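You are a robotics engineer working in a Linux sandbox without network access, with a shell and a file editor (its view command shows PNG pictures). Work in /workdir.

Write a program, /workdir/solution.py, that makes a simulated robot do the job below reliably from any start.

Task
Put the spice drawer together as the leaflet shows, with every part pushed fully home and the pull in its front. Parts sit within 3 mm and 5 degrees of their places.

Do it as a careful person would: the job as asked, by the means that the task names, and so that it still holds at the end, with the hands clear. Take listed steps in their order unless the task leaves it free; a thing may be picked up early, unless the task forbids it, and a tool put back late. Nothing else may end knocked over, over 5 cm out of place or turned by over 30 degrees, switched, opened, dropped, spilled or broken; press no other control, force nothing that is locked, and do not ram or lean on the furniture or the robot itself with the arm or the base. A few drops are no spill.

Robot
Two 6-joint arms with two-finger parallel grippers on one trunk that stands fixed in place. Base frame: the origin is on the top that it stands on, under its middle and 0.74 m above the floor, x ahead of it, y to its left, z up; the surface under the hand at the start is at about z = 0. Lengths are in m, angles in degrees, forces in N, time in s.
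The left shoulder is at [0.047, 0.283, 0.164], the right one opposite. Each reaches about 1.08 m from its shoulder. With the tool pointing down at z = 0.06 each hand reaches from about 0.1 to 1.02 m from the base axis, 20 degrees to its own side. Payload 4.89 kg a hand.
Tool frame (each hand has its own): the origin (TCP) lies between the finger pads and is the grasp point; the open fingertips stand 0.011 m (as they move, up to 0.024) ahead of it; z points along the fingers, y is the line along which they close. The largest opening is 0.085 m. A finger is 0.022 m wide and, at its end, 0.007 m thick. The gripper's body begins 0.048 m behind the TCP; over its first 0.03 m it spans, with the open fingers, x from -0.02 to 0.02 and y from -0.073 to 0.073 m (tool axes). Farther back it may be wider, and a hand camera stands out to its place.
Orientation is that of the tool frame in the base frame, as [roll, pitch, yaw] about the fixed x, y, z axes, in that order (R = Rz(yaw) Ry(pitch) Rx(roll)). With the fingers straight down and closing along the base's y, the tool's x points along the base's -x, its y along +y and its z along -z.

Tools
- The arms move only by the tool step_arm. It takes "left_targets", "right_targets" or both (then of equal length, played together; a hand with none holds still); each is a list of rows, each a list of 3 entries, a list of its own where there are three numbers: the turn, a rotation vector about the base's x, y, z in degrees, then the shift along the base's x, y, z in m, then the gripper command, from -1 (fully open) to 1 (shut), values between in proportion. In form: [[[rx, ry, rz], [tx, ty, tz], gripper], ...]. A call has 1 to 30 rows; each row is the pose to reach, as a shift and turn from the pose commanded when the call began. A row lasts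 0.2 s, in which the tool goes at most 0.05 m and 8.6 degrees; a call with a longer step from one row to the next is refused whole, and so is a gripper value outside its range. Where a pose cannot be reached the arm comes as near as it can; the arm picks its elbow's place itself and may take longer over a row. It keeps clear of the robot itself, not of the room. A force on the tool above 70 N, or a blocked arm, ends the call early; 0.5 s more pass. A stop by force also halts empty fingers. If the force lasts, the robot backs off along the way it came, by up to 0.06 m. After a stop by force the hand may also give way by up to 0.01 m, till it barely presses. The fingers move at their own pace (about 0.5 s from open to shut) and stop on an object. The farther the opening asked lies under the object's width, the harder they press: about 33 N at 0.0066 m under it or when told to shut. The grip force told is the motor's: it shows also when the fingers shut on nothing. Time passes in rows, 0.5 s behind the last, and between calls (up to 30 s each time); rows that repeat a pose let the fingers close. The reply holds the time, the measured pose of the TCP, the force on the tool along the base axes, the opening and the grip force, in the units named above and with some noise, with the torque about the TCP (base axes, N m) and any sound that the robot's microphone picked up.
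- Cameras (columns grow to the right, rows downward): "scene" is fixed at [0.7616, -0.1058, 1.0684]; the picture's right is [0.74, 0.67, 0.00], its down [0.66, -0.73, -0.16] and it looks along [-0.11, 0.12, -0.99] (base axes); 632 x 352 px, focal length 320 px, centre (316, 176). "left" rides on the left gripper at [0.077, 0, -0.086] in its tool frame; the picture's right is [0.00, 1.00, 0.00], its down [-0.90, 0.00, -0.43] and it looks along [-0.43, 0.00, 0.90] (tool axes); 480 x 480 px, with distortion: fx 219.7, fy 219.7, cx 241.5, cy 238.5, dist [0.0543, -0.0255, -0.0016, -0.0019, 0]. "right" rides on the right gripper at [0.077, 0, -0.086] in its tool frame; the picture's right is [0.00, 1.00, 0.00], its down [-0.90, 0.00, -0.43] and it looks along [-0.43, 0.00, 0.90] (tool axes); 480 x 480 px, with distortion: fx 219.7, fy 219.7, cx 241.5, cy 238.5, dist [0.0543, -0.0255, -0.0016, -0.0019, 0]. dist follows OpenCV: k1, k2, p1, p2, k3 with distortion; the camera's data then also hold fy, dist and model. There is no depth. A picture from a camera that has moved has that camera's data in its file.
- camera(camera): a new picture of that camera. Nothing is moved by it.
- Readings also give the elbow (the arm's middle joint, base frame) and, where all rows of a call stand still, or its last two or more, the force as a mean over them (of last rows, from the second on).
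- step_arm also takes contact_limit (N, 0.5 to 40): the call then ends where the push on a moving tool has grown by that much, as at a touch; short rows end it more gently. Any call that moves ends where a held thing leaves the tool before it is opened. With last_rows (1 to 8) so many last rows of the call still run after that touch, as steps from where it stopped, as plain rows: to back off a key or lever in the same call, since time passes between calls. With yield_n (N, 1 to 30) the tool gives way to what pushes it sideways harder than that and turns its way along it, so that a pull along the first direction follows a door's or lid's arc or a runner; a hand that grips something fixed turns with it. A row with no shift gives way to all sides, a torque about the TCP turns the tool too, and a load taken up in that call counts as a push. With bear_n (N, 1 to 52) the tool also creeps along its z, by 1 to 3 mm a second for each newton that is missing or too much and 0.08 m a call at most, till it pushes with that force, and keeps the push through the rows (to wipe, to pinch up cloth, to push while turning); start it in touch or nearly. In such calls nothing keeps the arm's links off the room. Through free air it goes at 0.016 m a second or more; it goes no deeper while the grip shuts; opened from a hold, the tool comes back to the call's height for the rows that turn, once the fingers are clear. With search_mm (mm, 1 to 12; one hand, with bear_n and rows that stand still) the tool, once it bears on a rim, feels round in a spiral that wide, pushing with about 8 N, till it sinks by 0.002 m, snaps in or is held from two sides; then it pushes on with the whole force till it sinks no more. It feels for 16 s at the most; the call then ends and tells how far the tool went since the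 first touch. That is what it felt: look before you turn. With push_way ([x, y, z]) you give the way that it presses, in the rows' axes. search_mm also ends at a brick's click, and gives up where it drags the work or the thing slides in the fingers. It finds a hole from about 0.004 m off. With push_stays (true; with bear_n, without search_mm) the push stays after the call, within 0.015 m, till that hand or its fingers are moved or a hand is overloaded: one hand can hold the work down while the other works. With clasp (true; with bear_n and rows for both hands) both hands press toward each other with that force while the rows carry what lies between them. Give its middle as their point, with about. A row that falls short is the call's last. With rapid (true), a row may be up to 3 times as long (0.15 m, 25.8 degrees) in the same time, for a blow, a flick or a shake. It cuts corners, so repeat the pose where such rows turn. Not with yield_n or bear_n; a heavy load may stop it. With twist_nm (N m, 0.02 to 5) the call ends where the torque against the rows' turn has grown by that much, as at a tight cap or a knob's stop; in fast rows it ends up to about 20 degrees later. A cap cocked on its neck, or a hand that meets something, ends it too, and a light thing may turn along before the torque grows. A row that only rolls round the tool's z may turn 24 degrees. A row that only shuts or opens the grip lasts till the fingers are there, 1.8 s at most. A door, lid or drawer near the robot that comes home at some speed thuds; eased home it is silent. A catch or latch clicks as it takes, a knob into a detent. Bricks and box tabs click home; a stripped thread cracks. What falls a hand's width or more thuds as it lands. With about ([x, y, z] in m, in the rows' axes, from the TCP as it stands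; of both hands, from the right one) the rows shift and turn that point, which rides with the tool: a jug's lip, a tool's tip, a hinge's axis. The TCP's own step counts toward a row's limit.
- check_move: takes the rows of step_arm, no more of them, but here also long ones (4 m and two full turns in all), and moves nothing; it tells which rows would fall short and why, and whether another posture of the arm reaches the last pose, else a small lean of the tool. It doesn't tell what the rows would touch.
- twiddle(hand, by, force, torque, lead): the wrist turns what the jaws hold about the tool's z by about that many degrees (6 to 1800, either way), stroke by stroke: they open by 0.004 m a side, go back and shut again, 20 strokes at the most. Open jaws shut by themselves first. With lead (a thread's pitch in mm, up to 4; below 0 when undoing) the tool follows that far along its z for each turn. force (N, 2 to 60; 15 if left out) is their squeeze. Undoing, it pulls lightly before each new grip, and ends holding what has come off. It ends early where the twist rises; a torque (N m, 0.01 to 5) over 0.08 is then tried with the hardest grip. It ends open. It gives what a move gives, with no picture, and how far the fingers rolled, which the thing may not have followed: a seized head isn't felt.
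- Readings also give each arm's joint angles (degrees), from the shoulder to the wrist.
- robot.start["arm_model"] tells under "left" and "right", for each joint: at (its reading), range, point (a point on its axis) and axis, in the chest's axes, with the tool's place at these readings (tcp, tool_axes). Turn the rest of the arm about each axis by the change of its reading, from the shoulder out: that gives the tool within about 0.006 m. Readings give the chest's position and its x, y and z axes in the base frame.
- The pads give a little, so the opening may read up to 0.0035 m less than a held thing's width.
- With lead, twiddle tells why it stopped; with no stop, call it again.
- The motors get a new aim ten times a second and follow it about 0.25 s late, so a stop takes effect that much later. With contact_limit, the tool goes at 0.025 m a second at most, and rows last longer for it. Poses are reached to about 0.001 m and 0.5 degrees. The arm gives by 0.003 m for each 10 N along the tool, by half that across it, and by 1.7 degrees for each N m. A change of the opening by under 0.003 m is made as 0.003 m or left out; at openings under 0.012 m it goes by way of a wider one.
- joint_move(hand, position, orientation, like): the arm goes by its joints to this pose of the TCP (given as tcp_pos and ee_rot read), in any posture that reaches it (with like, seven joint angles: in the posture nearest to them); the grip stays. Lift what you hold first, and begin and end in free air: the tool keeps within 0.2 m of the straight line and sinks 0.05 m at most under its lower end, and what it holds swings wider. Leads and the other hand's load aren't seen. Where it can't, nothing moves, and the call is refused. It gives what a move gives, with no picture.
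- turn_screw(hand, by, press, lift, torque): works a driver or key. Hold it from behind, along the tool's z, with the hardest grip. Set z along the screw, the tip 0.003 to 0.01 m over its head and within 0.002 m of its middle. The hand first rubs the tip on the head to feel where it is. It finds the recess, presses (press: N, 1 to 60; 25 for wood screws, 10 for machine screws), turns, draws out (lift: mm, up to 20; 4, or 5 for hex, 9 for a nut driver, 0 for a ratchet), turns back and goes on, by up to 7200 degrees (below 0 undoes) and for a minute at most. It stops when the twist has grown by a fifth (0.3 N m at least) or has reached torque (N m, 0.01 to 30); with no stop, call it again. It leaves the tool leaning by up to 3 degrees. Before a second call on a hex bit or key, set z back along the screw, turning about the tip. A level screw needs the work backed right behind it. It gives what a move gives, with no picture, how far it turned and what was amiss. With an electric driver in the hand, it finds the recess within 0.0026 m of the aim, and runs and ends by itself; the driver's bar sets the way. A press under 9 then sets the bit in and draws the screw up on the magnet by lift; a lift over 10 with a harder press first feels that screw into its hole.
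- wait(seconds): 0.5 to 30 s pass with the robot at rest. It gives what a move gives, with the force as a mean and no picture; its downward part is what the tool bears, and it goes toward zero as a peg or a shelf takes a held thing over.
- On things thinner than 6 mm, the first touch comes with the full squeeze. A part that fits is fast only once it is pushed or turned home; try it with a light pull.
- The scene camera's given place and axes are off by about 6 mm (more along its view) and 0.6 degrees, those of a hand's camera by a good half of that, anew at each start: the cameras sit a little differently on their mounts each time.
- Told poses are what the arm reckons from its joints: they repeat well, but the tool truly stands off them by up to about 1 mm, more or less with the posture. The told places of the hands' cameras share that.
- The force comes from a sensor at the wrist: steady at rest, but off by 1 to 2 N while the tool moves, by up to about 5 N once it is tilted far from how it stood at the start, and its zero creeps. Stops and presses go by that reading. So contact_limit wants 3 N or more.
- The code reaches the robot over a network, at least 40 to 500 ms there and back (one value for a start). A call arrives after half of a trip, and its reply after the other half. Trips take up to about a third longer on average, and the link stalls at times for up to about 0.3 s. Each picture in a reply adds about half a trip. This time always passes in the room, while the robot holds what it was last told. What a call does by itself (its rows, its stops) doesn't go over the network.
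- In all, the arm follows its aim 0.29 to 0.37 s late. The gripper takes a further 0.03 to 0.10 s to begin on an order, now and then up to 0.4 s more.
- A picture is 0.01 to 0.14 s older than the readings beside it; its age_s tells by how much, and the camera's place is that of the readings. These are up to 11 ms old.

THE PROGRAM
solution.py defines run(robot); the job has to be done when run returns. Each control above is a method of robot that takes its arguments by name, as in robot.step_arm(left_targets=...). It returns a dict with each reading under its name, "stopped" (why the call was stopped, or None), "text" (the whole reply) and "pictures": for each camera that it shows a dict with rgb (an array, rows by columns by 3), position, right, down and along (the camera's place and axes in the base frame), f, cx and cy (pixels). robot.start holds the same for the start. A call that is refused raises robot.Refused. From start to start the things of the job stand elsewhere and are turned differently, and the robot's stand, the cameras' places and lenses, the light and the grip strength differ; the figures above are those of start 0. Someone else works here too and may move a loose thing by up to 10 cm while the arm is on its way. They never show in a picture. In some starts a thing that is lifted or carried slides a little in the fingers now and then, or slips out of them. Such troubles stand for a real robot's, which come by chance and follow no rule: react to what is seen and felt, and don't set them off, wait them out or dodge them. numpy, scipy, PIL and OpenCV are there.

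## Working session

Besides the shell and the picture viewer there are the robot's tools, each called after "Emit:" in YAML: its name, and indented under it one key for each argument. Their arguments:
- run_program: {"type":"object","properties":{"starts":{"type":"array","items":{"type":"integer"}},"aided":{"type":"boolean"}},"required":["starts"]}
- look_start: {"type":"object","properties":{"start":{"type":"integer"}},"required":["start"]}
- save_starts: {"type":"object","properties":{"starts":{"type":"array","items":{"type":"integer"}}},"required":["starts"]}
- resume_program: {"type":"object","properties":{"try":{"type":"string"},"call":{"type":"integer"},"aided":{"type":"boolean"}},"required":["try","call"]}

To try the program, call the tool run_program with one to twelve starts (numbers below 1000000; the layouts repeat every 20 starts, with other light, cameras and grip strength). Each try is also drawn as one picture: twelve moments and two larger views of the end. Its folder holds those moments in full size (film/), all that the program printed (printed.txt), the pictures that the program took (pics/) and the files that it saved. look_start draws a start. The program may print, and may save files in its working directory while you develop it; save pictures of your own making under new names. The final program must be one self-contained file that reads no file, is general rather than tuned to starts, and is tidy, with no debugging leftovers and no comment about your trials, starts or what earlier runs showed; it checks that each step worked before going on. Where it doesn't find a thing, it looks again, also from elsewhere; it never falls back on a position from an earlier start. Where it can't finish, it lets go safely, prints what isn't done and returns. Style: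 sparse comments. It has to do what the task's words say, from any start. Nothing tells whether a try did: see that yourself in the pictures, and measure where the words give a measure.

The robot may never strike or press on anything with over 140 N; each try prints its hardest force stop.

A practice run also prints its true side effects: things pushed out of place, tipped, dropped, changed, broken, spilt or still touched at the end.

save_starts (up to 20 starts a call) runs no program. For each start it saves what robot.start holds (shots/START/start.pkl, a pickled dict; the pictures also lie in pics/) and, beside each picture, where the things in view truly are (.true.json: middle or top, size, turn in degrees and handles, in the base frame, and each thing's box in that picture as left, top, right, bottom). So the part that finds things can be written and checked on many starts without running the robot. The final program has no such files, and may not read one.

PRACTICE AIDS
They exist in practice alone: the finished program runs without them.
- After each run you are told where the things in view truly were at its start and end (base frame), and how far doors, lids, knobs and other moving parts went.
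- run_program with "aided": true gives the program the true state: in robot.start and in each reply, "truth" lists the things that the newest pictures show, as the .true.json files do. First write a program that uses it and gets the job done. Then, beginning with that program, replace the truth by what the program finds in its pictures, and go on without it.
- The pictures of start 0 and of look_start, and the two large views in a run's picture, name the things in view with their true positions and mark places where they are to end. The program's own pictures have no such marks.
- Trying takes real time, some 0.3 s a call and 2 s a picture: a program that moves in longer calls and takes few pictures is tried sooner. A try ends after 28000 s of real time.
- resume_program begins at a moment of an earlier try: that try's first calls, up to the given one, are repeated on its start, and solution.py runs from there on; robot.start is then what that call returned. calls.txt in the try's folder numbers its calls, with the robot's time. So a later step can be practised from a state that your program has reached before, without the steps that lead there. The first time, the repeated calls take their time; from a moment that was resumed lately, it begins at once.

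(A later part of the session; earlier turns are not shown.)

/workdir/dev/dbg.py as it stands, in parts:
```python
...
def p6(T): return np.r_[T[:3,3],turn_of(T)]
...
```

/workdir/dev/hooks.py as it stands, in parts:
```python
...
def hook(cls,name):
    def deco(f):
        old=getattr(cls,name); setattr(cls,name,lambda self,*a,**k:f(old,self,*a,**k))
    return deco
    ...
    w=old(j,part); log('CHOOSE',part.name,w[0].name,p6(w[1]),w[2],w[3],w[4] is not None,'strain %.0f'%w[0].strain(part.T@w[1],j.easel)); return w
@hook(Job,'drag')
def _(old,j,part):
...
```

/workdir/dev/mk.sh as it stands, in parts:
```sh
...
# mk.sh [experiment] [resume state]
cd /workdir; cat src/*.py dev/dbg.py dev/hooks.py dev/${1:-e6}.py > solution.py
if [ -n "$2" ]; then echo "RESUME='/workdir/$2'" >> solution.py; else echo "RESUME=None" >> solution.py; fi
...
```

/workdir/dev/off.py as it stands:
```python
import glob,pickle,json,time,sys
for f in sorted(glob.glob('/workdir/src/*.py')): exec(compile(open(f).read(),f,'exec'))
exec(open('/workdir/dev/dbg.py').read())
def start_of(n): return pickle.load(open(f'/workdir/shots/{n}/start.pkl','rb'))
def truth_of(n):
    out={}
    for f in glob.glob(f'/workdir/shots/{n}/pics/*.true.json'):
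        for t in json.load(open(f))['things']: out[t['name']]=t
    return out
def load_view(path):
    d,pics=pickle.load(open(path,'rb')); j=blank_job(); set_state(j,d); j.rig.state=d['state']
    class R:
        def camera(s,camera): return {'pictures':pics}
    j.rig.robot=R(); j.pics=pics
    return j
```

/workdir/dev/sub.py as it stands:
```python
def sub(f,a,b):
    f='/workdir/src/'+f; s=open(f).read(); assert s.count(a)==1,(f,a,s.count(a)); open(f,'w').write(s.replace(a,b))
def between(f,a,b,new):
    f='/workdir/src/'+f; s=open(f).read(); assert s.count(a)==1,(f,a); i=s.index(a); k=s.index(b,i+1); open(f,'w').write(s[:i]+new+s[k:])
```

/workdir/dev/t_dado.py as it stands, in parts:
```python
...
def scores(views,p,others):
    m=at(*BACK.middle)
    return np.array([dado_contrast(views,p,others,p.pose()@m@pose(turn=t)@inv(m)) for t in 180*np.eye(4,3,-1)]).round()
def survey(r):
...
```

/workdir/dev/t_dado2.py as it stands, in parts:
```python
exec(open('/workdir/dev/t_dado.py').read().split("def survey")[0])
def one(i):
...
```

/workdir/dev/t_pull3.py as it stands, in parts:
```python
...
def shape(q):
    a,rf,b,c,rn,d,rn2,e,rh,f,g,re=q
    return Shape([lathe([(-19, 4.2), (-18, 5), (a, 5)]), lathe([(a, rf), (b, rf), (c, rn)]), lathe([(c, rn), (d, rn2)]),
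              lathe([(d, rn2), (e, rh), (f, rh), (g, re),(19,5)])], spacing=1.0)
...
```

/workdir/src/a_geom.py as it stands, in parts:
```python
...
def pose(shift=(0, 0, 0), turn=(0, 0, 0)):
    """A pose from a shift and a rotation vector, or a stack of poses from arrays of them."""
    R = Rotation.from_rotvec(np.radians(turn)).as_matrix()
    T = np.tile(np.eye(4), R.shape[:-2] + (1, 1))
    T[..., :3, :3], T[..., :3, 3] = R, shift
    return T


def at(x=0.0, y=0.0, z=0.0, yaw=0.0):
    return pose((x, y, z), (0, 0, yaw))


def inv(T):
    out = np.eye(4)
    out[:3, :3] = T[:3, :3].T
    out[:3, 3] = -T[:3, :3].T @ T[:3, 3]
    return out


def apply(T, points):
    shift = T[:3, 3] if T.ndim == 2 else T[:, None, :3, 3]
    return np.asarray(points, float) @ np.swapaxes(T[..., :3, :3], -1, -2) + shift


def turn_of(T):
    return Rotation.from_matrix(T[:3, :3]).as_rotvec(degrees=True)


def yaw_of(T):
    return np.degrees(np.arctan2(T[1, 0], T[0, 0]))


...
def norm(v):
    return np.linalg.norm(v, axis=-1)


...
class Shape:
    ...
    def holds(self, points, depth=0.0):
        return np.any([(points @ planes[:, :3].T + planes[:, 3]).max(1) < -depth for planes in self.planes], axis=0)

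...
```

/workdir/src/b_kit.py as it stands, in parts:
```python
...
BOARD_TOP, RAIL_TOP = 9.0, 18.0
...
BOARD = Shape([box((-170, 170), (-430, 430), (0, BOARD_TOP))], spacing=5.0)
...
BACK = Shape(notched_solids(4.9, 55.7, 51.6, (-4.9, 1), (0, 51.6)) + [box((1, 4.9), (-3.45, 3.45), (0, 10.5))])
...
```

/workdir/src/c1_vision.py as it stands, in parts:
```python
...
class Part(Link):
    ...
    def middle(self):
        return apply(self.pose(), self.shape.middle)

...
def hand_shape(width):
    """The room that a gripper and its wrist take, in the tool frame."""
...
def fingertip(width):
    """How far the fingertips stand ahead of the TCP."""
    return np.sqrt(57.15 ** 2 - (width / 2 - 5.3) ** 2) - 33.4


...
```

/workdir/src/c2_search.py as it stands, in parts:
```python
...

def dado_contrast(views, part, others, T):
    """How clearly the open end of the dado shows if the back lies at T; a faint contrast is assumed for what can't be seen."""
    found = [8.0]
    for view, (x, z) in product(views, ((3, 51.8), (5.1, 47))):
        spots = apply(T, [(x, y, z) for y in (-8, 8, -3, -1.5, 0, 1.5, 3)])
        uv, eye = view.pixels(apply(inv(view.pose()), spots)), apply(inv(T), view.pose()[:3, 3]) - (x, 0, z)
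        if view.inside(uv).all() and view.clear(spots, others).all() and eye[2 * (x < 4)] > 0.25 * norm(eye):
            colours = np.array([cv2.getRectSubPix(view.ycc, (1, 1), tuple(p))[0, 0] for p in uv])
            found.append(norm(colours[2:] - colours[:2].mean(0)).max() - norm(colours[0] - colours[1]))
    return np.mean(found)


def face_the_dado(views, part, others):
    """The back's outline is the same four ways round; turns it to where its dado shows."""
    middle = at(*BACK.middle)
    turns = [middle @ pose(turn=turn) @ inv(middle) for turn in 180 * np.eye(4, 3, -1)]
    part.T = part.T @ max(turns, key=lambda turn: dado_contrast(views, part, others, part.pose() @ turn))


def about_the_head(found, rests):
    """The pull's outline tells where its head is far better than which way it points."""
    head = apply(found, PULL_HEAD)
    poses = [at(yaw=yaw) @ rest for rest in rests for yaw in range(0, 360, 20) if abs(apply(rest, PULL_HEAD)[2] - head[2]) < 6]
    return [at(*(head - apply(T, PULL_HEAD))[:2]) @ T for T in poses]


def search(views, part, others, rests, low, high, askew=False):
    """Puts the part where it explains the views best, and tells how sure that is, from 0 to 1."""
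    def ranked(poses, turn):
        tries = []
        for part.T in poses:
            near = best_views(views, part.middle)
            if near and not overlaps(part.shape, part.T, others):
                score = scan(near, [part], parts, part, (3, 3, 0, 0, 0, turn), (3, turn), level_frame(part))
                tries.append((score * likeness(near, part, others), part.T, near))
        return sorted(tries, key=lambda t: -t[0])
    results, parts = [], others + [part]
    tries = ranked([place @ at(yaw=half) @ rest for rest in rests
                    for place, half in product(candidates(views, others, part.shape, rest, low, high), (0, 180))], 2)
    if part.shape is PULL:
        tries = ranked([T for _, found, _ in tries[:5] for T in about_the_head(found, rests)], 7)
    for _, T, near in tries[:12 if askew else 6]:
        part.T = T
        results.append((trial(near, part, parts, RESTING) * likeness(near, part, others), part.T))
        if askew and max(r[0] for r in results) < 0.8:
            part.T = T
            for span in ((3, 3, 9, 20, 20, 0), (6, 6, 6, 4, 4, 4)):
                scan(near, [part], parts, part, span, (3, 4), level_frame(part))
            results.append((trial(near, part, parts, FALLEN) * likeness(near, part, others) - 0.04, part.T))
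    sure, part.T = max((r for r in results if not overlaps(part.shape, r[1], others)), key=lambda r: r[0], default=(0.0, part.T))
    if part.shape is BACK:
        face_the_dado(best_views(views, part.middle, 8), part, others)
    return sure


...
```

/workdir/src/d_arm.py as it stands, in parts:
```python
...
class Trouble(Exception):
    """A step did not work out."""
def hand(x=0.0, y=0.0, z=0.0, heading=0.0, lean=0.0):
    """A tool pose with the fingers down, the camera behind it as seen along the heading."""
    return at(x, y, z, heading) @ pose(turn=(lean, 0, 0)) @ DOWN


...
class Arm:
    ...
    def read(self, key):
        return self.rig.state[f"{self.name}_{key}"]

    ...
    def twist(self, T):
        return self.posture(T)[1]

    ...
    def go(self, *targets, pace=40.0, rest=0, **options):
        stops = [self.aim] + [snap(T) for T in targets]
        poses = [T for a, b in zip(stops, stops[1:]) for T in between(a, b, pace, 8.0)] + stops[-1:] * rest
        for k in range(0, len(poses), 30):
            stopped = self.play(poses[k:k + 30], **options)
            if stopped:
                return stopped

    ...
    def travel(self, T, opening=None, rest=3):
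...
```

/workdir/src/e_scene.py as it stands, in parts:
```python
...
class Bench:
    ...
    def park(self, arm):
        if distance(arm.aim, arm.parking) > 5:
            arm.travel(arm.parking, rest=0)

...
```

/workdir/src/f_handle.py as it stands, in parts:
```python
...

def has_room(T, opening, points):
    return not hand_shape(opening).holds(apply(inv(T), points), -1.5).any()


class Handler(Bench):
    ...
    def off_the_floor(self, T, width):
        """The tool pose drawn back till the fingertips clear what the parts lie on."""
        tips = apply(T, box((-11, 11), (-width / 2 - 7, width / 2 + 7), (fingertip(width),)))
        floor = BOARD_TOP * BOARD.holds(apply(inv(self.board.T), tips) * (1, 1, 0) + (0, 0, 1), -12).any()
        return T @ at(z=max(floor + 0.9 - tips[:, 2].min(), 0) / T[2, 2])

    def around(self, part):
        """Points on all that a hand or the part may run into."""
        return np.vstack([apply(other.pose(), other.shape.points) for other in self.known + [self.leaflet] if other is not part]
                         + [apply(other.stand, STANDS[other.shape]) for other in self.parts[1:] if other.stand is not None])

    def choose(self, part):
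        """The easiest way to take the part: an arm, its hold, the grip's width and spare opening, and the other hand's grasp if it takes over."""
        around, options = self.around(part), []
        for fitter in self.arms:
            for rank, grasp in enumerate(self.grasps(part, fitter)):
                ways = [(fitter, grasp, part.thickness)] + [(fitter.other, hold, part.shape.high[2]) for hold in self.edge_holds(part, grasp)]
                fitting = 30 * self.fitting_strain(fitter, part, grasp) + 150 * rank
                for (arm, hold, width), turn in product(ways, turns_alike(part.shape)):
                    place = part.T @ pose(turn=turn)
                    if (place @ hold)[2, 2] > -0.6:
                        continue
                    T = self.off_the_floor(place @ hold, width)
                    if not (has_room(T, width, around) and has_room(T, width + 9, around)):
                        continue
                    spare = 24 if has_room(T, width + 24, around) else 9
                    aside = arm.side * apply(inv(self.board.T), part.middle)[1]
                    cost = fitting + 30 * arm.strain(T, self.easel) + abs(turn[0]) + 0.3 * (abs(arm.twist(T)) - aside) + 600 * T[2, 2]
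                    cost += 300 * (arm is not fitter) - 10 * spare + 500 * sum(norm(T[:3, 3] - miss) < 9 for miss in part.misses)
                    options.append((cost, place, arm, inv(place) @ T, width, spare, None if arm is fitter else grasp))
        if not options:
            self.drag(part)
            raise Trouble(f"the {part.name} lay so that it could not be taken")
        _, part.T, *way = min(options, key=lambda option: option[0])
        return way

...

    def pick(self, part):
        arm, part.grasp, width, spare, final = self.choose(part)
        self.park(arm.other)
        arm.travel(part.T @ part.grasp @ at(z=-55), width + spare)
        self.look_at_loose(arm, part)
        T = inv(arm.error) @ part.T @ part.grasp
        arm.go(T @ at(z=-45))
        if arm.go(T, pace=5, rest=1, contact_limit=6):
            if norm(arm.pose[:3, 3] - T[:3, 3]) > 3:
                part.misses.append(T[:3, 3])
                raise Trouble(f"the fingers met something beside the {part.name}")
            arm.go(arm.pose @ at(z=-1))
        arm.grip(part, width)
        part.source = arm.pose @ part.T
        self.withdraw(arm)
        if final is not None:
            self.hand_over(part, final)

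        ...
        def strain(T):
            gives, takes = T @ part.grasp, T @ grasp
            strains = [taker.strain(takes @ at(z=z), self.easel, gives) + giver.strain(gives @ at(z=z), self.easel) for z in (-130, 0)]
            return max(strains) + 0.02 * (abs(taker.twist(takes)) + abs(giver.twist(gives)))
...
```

```bash
cd /workdir; python3 - <<'E'
exec(open('dev/sub.py').read())
between('c2_search.py',"def face_the_dado","def about_the_head",'''def face_the_dado(views, part, others, before):
    """The back's outline is the same four ways round; turns it to where its dado shows, in doubt the least from before."""
    poses = part.T @ at(*BACK.middle) @ pose(turn=180 * np.eye(4, 3, -1)) @ at(*-BACK.middle)
    part.T = max(poses, key=lambda T: dado_contrast(views, others, T) - 0.03 * norm(turn_of(T @ inv(before))))


''')
sub('c2_search.py',"def dado_contrast(views, part, others, T)","def dado_contrast(views, others, T)")
sub('c2_search.py',"    results, parts = [], others + [part]\n","    before, results, parts = part.T, [], others + [part]\n")
sub('c2_search.py',"part.middle, 8), part, others)","part.middle, 8), part, others, before)")
sub('f_handle.py','''def has_room(T, opening, points):
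    return not hand_shape(opening).holds(apply(inv(T), points), -1.5).any()''','''def has_room(T, opening, points, margin=1.5):
    return not hand_shape(opening).holds(apply(inv(T), points), -margin).any()''')
sub('f_handle.py',""", -12).any()
        return T @ at(z=max(floor + 0.9 - tips[:, 2].min(), 0) / T[2, 2])""",""", -12)
        return T @ at(z=max(*(floor + 0.9 - tips[:, 2]), 0) / T[2, 2])""")
sub('f_handle.py',"""for other in self.known + [self.leaflet] if other is not part]
""","""for other in self.known if other is not part] + [self.easel.data]
""")
between('f_handle.py',"                    if not (has_room(T, width, around)","    def pick(self",'''                    if any(norm(T[:3, 3] - miss) < 9 for miss in part.misses) or not all(has_room(T, width + gap, around, -0.8) for gap in (0, 9)):
                        continue
                    spare = 24 if has_room(T, width + 24, around) else 9
                    tight = not all(has_room(T, width + gap, around) for gap in (0, 9))
                    aside = arm.side * apply(inv(self.board.T), part.middle)[1]
                    cost = fitting + 30 * arm.strain(T, self.easel) + abs(turn[0]) + 0.3 * (abs(arm.twist(T)) - aside) + 600 * T[2, 2]
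                    cost += 300 * (arm is not fitter) - 10 * spare + 2000 * tight
                    options.append((cost, place, arm, inv(place) @ T, width, spare, None if arm is fitter else grasp))
        if not options:
            self.shove(part)
            raise Trouble(f"the {part.name} lay so that it could not be taken")
        _, part.T, *way = min(options, key=lambda option: option[0])
        return way

    def shoves(self, part):
        """Ways to move the part toward free room with the shut fingertips, the best first: from behind it, else by pressing on it."""
        def crowding(shift):
            swept = sum(part.shape.holds(apply(inv(pose(k * shift) @ part.T), around), -1).sum() for k in np.linspace(0.1, 1, 10))
            beyond = np.abs(apply(inv(self.board.T), part.middle + shift)[:2]) - BOARD.high[:2] + 40
            return swept + 100 * np.exp(-tall.query(points + shift)[0] / 25).mean() + max(*beyond, 0)
        around, points = self.around(part), apply(part.T, part.shape.points)
        tall, top = cKDTree(around[around[:, 2] > RAIL_TOP + 5]), points[:, 2].max()
        shifts = sorted((apply(at(yaw=yaw), (way, 0, 0)) for yaw in range(0, 360, 15) for way in (30, 60)), key=crowding)
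        for shift, z, heading in product(shifts[:12], (top - 4.5, points[:, 2].min() + 3), (90, -90, 0, 180)):
            way = at(*part.middle[:2], z, np.degrees(np.arctan2(shift[1], shift[0])))
            x, y, above = apply(inv(way), points).T
            behind = x[(np.abs(y) < 12) & (above > 1.5)]
            T = self.off_the_floor(way @ hand(min(behind, default=0) - 16, 0, fingertip(0), heading), 0)
            push = shift * (1 + 7 / norm(shift))
            if len(behind) and has_room(T, 0, points) and all(has_room(pose(k * push) @ T, 0, around) for k in np.linspace(0, 1, 5)):
                yield T, push, False
        reach = 0.6 * (points[norm(points - part.middle).argmax()] - part.middle)
        for k, heading in product((0, 0.5, -0.5, 1, -1), range(0, 360, 30)):
            T = hand(*(part.middle + k * reach)[:2], top + fingertip(0), heading)
            if has_room(T, 0, around):
                yield T, shifts[0], True

    def shove(self, part):
        for (T, shift, pressing), arm in product(self.shoves(part), self.arms):
            if arm.strain(T, self.easel) < 15:
                self.park(arm.other)
                arm.travel(at(z=55) @ T, 0)
                part.known, part.misses = False, []
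                touched = arm.go(at(z=10) @ T, at(z=-15 * pressing) @ T, pace=4, contact_limit=4)
                if touched or not pressing:
                    arm.shift(shift, pace=5, contact_limit=12, **{"bear_n": 5} if touched else {})
                arm.aim, arm.adrift = arm.pose, True
                return

''')
sub('f_handle.py',"""        if arm.go(T, pace=5, rest=1, contact_limit=6):
            if norm(arm.pose[:3, 3] - T[:3, 3]) > 3:
                part.misses.append(T[:3, 3])
                raise""","""        part.misses.append(T[:3, 3])
        if arm.go(T, pace=5, rest=1, contact_limit=6):
            if norm(arm.pose[:3, 3] - T[:3, 3]) > 3:
                raise""")
sub('f_handle.py',"""        part.source = arm.pose @ part.T
""","""        part.source, part.misses = arm.pose @ part.T, []
""")
s=open('dev/hooks.py').read().replace("@hook(Job,'drag')","@hook(Job,'shove')"); open('dev/hooks.py','w').write(s)
s=open('dev/t_dado.py').read().replace("dado_contrast(views,p,others,","dado_contrast(views,others,"); open('dev/t_dado.py','w').write(s)
E
cat > dev/t_choose.py <<'E'
exec(open('/workdir/dev/off.py').read())
for a in sys.argv[1:]:
    f,name=a.split(':'); j=load_view('runs/'+f+'.pkl'); part=[p for p in j.parts if p.name.startswith(name)][0]
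    t=time.time(); S=[(T,s,p,[int(arm.strain(T,j.easel)) for arm in j.arms]) for T,s,p in j.shoves(part)]
    print(a,'mid',part.middle.round(),'%.1fs'%(time.time()-t),len(S),'pushes',sum(not s[2] for s in S),[(T[:3,3].round(),int(yaw_of(T)),s.round()[:2],p,st) for T,s,p,st in S if min(st)<15][:1])
    j.shove=lambda part:None
    try: w=j.choose(part); print('   ',w[0].name,p6(w[1]),w[2],w[3],(part.T@w[1])[:3,3])
    except Trouble as e: print('   ',e)
E
python3 dev/t_choose.py 055_start142/v026:first 055_start149/v056:back 051_start134/v051:pull 051_start134/v041:pull $(for s in 144:back 138:pull; do n=$(grep -A4 SHOVE runs/055_start${s%:*}/log.txt | grep -o "look [0-9]*" | head -1 | cut -d' ' -f2); printf "055_start${s%:*}/v%03d:${s#*:} " $n; done)
```

```text
055_start142/v026:first mid [ 516. -250.   20.] 2.9s 96 pushes 36 [(array([ 502., -303.,   48.]), -15, array([17., 65.]), False, [0, 0])]
    right [   0.     30.     18.6  -127.28  127.28    0.  ] 48 24 [ 532.08 -273.15   38.98]
055_start149/v056:back mid [374. 187.  11.] 2.2s 56 pushes 0 [(array([374., 187.,  46.]), 180, array([52., 30.]), True, [0, 0])]
    the back lay so that it could not be taken
051_start134/v051:pull mid [660.  47.  28.] 7.3s 98 pushes 38 [(array([646.,  61.,  67.]), -135, array([ 26., -26.]), False, [0, 0])]
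    the pull lay so that it could not be taken
051_start134/v041:pull mid [642.  49.  22.] 6.1s 32 pushes 0 [(array([642.,  49.,  58.]), 180, array([30.,  0.]), True, [0, 0])]
    right [ 13.     0.    16.23   0.   180.     0.  ] 26 9 [655.72  49.92  37.66]
055_start144/v071:back mid [479. 233.  24.] 3.1s 72 pushes 12 [(array([485., 255.,  58.]), -15, array([10., 36.]), False, [500, 0])]
    the back lay so that it could not be taken
055_start138/v070:pull mid [662. 123.  29.] 7.8s 124 pushes 64 [(array([657., 103.,  67.]), -15, array([17., 65.]), False, [500, 13])]
    the pull lay so that it could not be taken
```

```bash
cd /workdir; time OMP_NUM_THREADS=1 timeout 560 python3 dev/t_seek.py 86 87 103 105 108 109 110 153 154 155 $(awk '$2=="051_start134" && $3>=382 && $3<=432 {print $1}' v/cases.txt) 148
```

```text
86 pull 0.26 (was 0.35) [564. 292.  19.] moved 458 tilt 90 alike 0.40 82s
87 pull 0.77 (was 0.60) [642.  54.  29.] moved 6 tilt 41 alike 0.73 81s
103 pull 0.69 (was 0.35) [573. 184.  19.] moved 14 tilt 18 alike 1.00 83s
105 pull 0.78 (was 0.75) [649. 292.  22.] moved 3 tilt 0 alike 1.00 72s
108 pull 0.69 (was 0.69) [662. 123.  29.] moved 0 tilt 83 alike 0.72 74s
109 pull 0.78 (was 0.45) [682. 154.  20.] moved 11 tilt 18 alike 0.96 86s
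110 pull 0.42 (was 0.43) [480.  83.  74.] moved 210 tilt 0 alike 0.77 60s
153 pull 0.75 (was 0.42) [546. 142.  19.] moved 12 tilt 18 alike 1.00 59s
154 pull 0.68 (was 0.52) [546. 143.  19.] moved 369 tilt 18 alike 1.00 91s
155 pull 0.54 (was 0.42) [248. -92.  71.] moved 374 tilt 31 alike 0.80 36s
90 pull 0.70 (was 0.65) [661.  47.  28.] moved 1 tilt 86 alike 0.65 62s
91 pull 0.37 (was 0.35) [668.  47.  18.] moved 0 tilt 86 alike 0.58 73s
92 pull 0.78 (was 0.43) [672.  36.  29.] moved 8 tilt 45 alike 1.00 74s
148 back 0.77 (was 0.83) [480. 272.  20.] moved 0 tilt 75 alike 0.40 51s
real	8m28.751s
user	15m49.670s
sys	0m24.170s
```

```bash
cd /workdir; ls; ls src dev | head -100; wc -l src/*.py; cat dev/mk.sh; cat dev/e6.py; cat dev/hooks.py
```

```text
__pycache__
bak
dev
pics
runs
shots
solution.py
src
start0
v
dev:
cams.pkl
cross.py
dbg.py
dims.py
e1.py
e10.py
e11.py
e12.py
e13.py
e14.py
e15.py
e16.py
e2.py
e3.py
e4.py
e5.py
e6.py
e7.py
e8.py
e9.py
ev.sh
hooks.py
l.py
layouts.pkl
lib.py
mk.sh
mont.py
o1.py
off.py
ortho.py
pl.sh
raw.py
seats.pkl
seekcases.pkl
seekcases.py
sub.py
sum.py
survey_only.py
t_bench.py
t_board.py
t_cal.py
t_cal2.py
t_chock.py
t_choice.py
t_choose.py
t_dado.py
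t_dado2.py
t_drag.py
t_flip.py
t_flip2.py
t_h2.py
t_h3.py
t_held.py
t_hole.py
t_lay.py
t_leaf.py
t_leaf2.py
t_leaf3.py
t_leaf4.py
t_leaf5.py
t_leaf6.py
t_leaf7.py
t_leaf8.py
t_lens.py
t_lens2.py
t_look.py
t_mouth.py
t_pads.py
t_pads2.py
t_pads3.py
t_pads4.py
t_pads5.py
t_park.py
t_post.py
t_pull.py
t_pull2.py
t_pull3.py
t_pull4.py
t_rear.py
t_recal.py
t_res.py
t_roll.py
t_s2.py
t_s3.py
t_score.py
t_seek.py
t_sidey.py
t_slat.py
t_strain.py
t_strain2.py
t_survey.py
t_tint.py
t_watch.py
t_watch2.py
t_why.py
tries.py

src:
a_geom.py
  134 src/a_geom.py
   61 src/b_kit.py
  219 src/c1_vision.py
  201 src/c2_search.py
  221 src/d_arm.py
  234 src/e_scene.py
  222 src/f_handle.py
  327 src/g_job.py
 1619 total
#!/bin/bash
# mk.sh [experiment] [resume state]
cd /workdir; cat src/*.py dev/dbg.py dev/hooks.py dev/${1:-e6}.py > solution.py
if [ -n "$2" ]; then echo "RESUME='/workdir/$2'" >> solution.py; else echo "RESUME=None" >> solution.py; fi
python3 -m py_compile solution.py

def run(robot):
    j=make_job(robot,RESUME)
    try:
        if not RESUME: j.calibrate(); j.persist(j.survey); log('board',p6(j.board.T),'leaflet',p6(j.leaflet.T),[p6(a.seat.T) for a in j.arms])
        for p in j.parts[1:]:
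            if p.parent is not j.front: j.persist(j.install,p)
        j.persist(j.finish)
        print('done',np.array(list(j.spread(BACK_DADO).values())))
    except Trouble: save(j,'s%03d'%CALLS[0]); j.rig.robot.camera(camera='scene')
    try: j.persist(j.clear_hands)
    except Trouble: pass

LOG=open('log.txt','w'); CALLS=[0]; JOB=[None]; NV=[0]
def log(*a,show=False):
    j=JOB[0]; line='%4d %5.0f '%(CALLS[0],j.rig.state['clock'] if j else 0)+' '.join(map(str,a))
    LOG.write(line+'\n'); LOG.flush()
    if show: print(line)
LAST={}
def truth(out):
    for t in out.get('truth') or []:
        c=1000*np.array(t['centre']); seen=LAST.setdefault(t['name'],[])
        if seen and min(norm(c-o) for o in seen[-9:])>6 and 'board' not in t['name']: log('TRUE',t['name'],c,'yaw',t['yaw'],'tilt',t['tilt'])
        if not seen or min(norm(c-o) for o in seen[-9:])>3: seen.append(c)
class Counting:
    def __init__(s,r): s.r=r; s.start=r.start; s.Refused=r.Refused; s.shots={}; truth(r.start)
    def __getattr__(s,k):
        f=getattr(s.r,k)
        def g(**kw):
            CALLS[0]+=1; out=f(**kw)
            if k=='camera': s.shots[kw['camera']]=out['pictures'][kw['camera']]
            truth(out)
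            return out
        return g
def hook(cls,name):
    def deco(f):
        old=getattr(cls,name); setattr(cls,name,lambda self,*a,**k:f(old,self,*a,**k))
    return deco
@hook(Arm,'play')
def _(old,a,poses,**o):
    try: return old(a,poses,**o)
    finally:
        j=JOB[0]; s=''
        if j and j.easel is not None and len(poses)>2:
            c=[min((j.easel.query(np.linspace(p,q,40))[0].min()-r,k) for k,(p,q,r) in enumerate(a.posture(T)[2])) for T in poses]
            k=int(np.argmin([x[0] for x in c]))
            if c[k][0]<3: log('NEAR leaflet %.0f link %d row %d/%d (end %.0f)'%(*c[k],k+1,len(poses),c[-1][0]),p6(poses[k]))
        if a.held and j: s=' part '+str(p6(inv(j.front.T@a.held.home)@a.held.pose()))
        log('  ',a.name[0],len(poses),o or '','at',a.pose[:3,3],'lag',a.pose[:3,3]-a.aim[:3,3],'F',a.force,'M',a.torque,'w %.1f'%a.width,s,*extra(a.rig))
@hook(Rig,'views')
def _(old,rig,*c,**k):
    vs=old(rig,*c,**k); j=JOB[0]
    if j and j.easel is not None:
        NV[0]+=1
        pickle.dump((job_state(j),{v.arm.name if v.arm else 'scene':rig.robot.shots.get(v.arm.name if v.arm else 'scene') for v in vs}),open('v%03d.pkl'%NV[0],'wb'))
    return vs
@hook(Bench,'refine')
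def _(old,j,views,wanted,*a,**k):
    met=old(j,views,wanted,*a,**k)
    if a and a[0][0]==6: return met
    for v in views: overlay(v,j.known,'v%03d_%s'%(NV[0],v.arm.name))
    log('look',NV[0],' | '.join('%s %.2f/%d'%(p.name,*q) for p,q in met.items()))
    for p in wanted:
        log('      ',p.name,p6(inv(j.board.T)@p.T) if p.parent is None else p6(inv(p.home)@p.T) if p.parent is j.front else ('in hand',p6(p.T@p.grasp)))
    return met
_search=search
def search(views,part,*a,**k):
    r=_search(views,part,*a,**k); log('search',part.name,'%.2f'%r,p6(inv(JOB[0].board.T)@part.T),'mid',part.middle); return r
_init=Trouble.__init__
def _t(self,*a): _init(self,*a); log('TROUBLE',*a,show=not isinstance(a[0],Exception))
Trouble.__init__=_t
def save(j,name):
    pickle.dump(job_state(j),open(name+'.pkl','wb')); log('SAVED',name)
@hook(Job,'install')
def _(old,j,part,attempt):
    save(j,'s%03d'%CALLS[0]); log('INSTALL',part.name,attempt); old(j,part,attempt)
@hook(Job,'finish')
def _(old,j,attempt):
    save(j,'s%03d'%CALLS[0]); log('INSTALL finish',attempt); old(j,attempt)
@hook(Job,'choose')
def _(old,j,part):
    w=old(j,part); log('CHOOSE',part.name,w[0].name,p6(w[1]),w[2],w[3],w[4] is not None,'strain %.0f'%w[0].strain(part.T@w[1],j.easel)); return w
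@hook(Job,'shove')
def _(old,j,part):
    log('SHOVE',part.name); old(j,part)
def make_job(robot,resume=None):
    robot=Counting(robot)
    if resume:
        j=blank_job(); set_state(j,pickle.load(open(resume,'rb'))); j.rig.robot=robot; j.rig.state=robot.start
        CALLS[0]=int(resume[-7:-4])
    else: j=Job(robot)
    JOB[0]=j; return j
def _persist(self,step,*arguments):
    for attempt in range(ATTEMPTS):
        try: return step(*arguments,attempt)
        except (Trouble,self.rig.robot.Refused,ValueError) as trouble:
            reason=trouble
            if not isinstance(trouble,Trouble): log('EXCEPTION',traceback.format_exc()[-700:].replace('\n',' | '),show=True)
    raise Trouble(reason)
Job.persist=_persist
```

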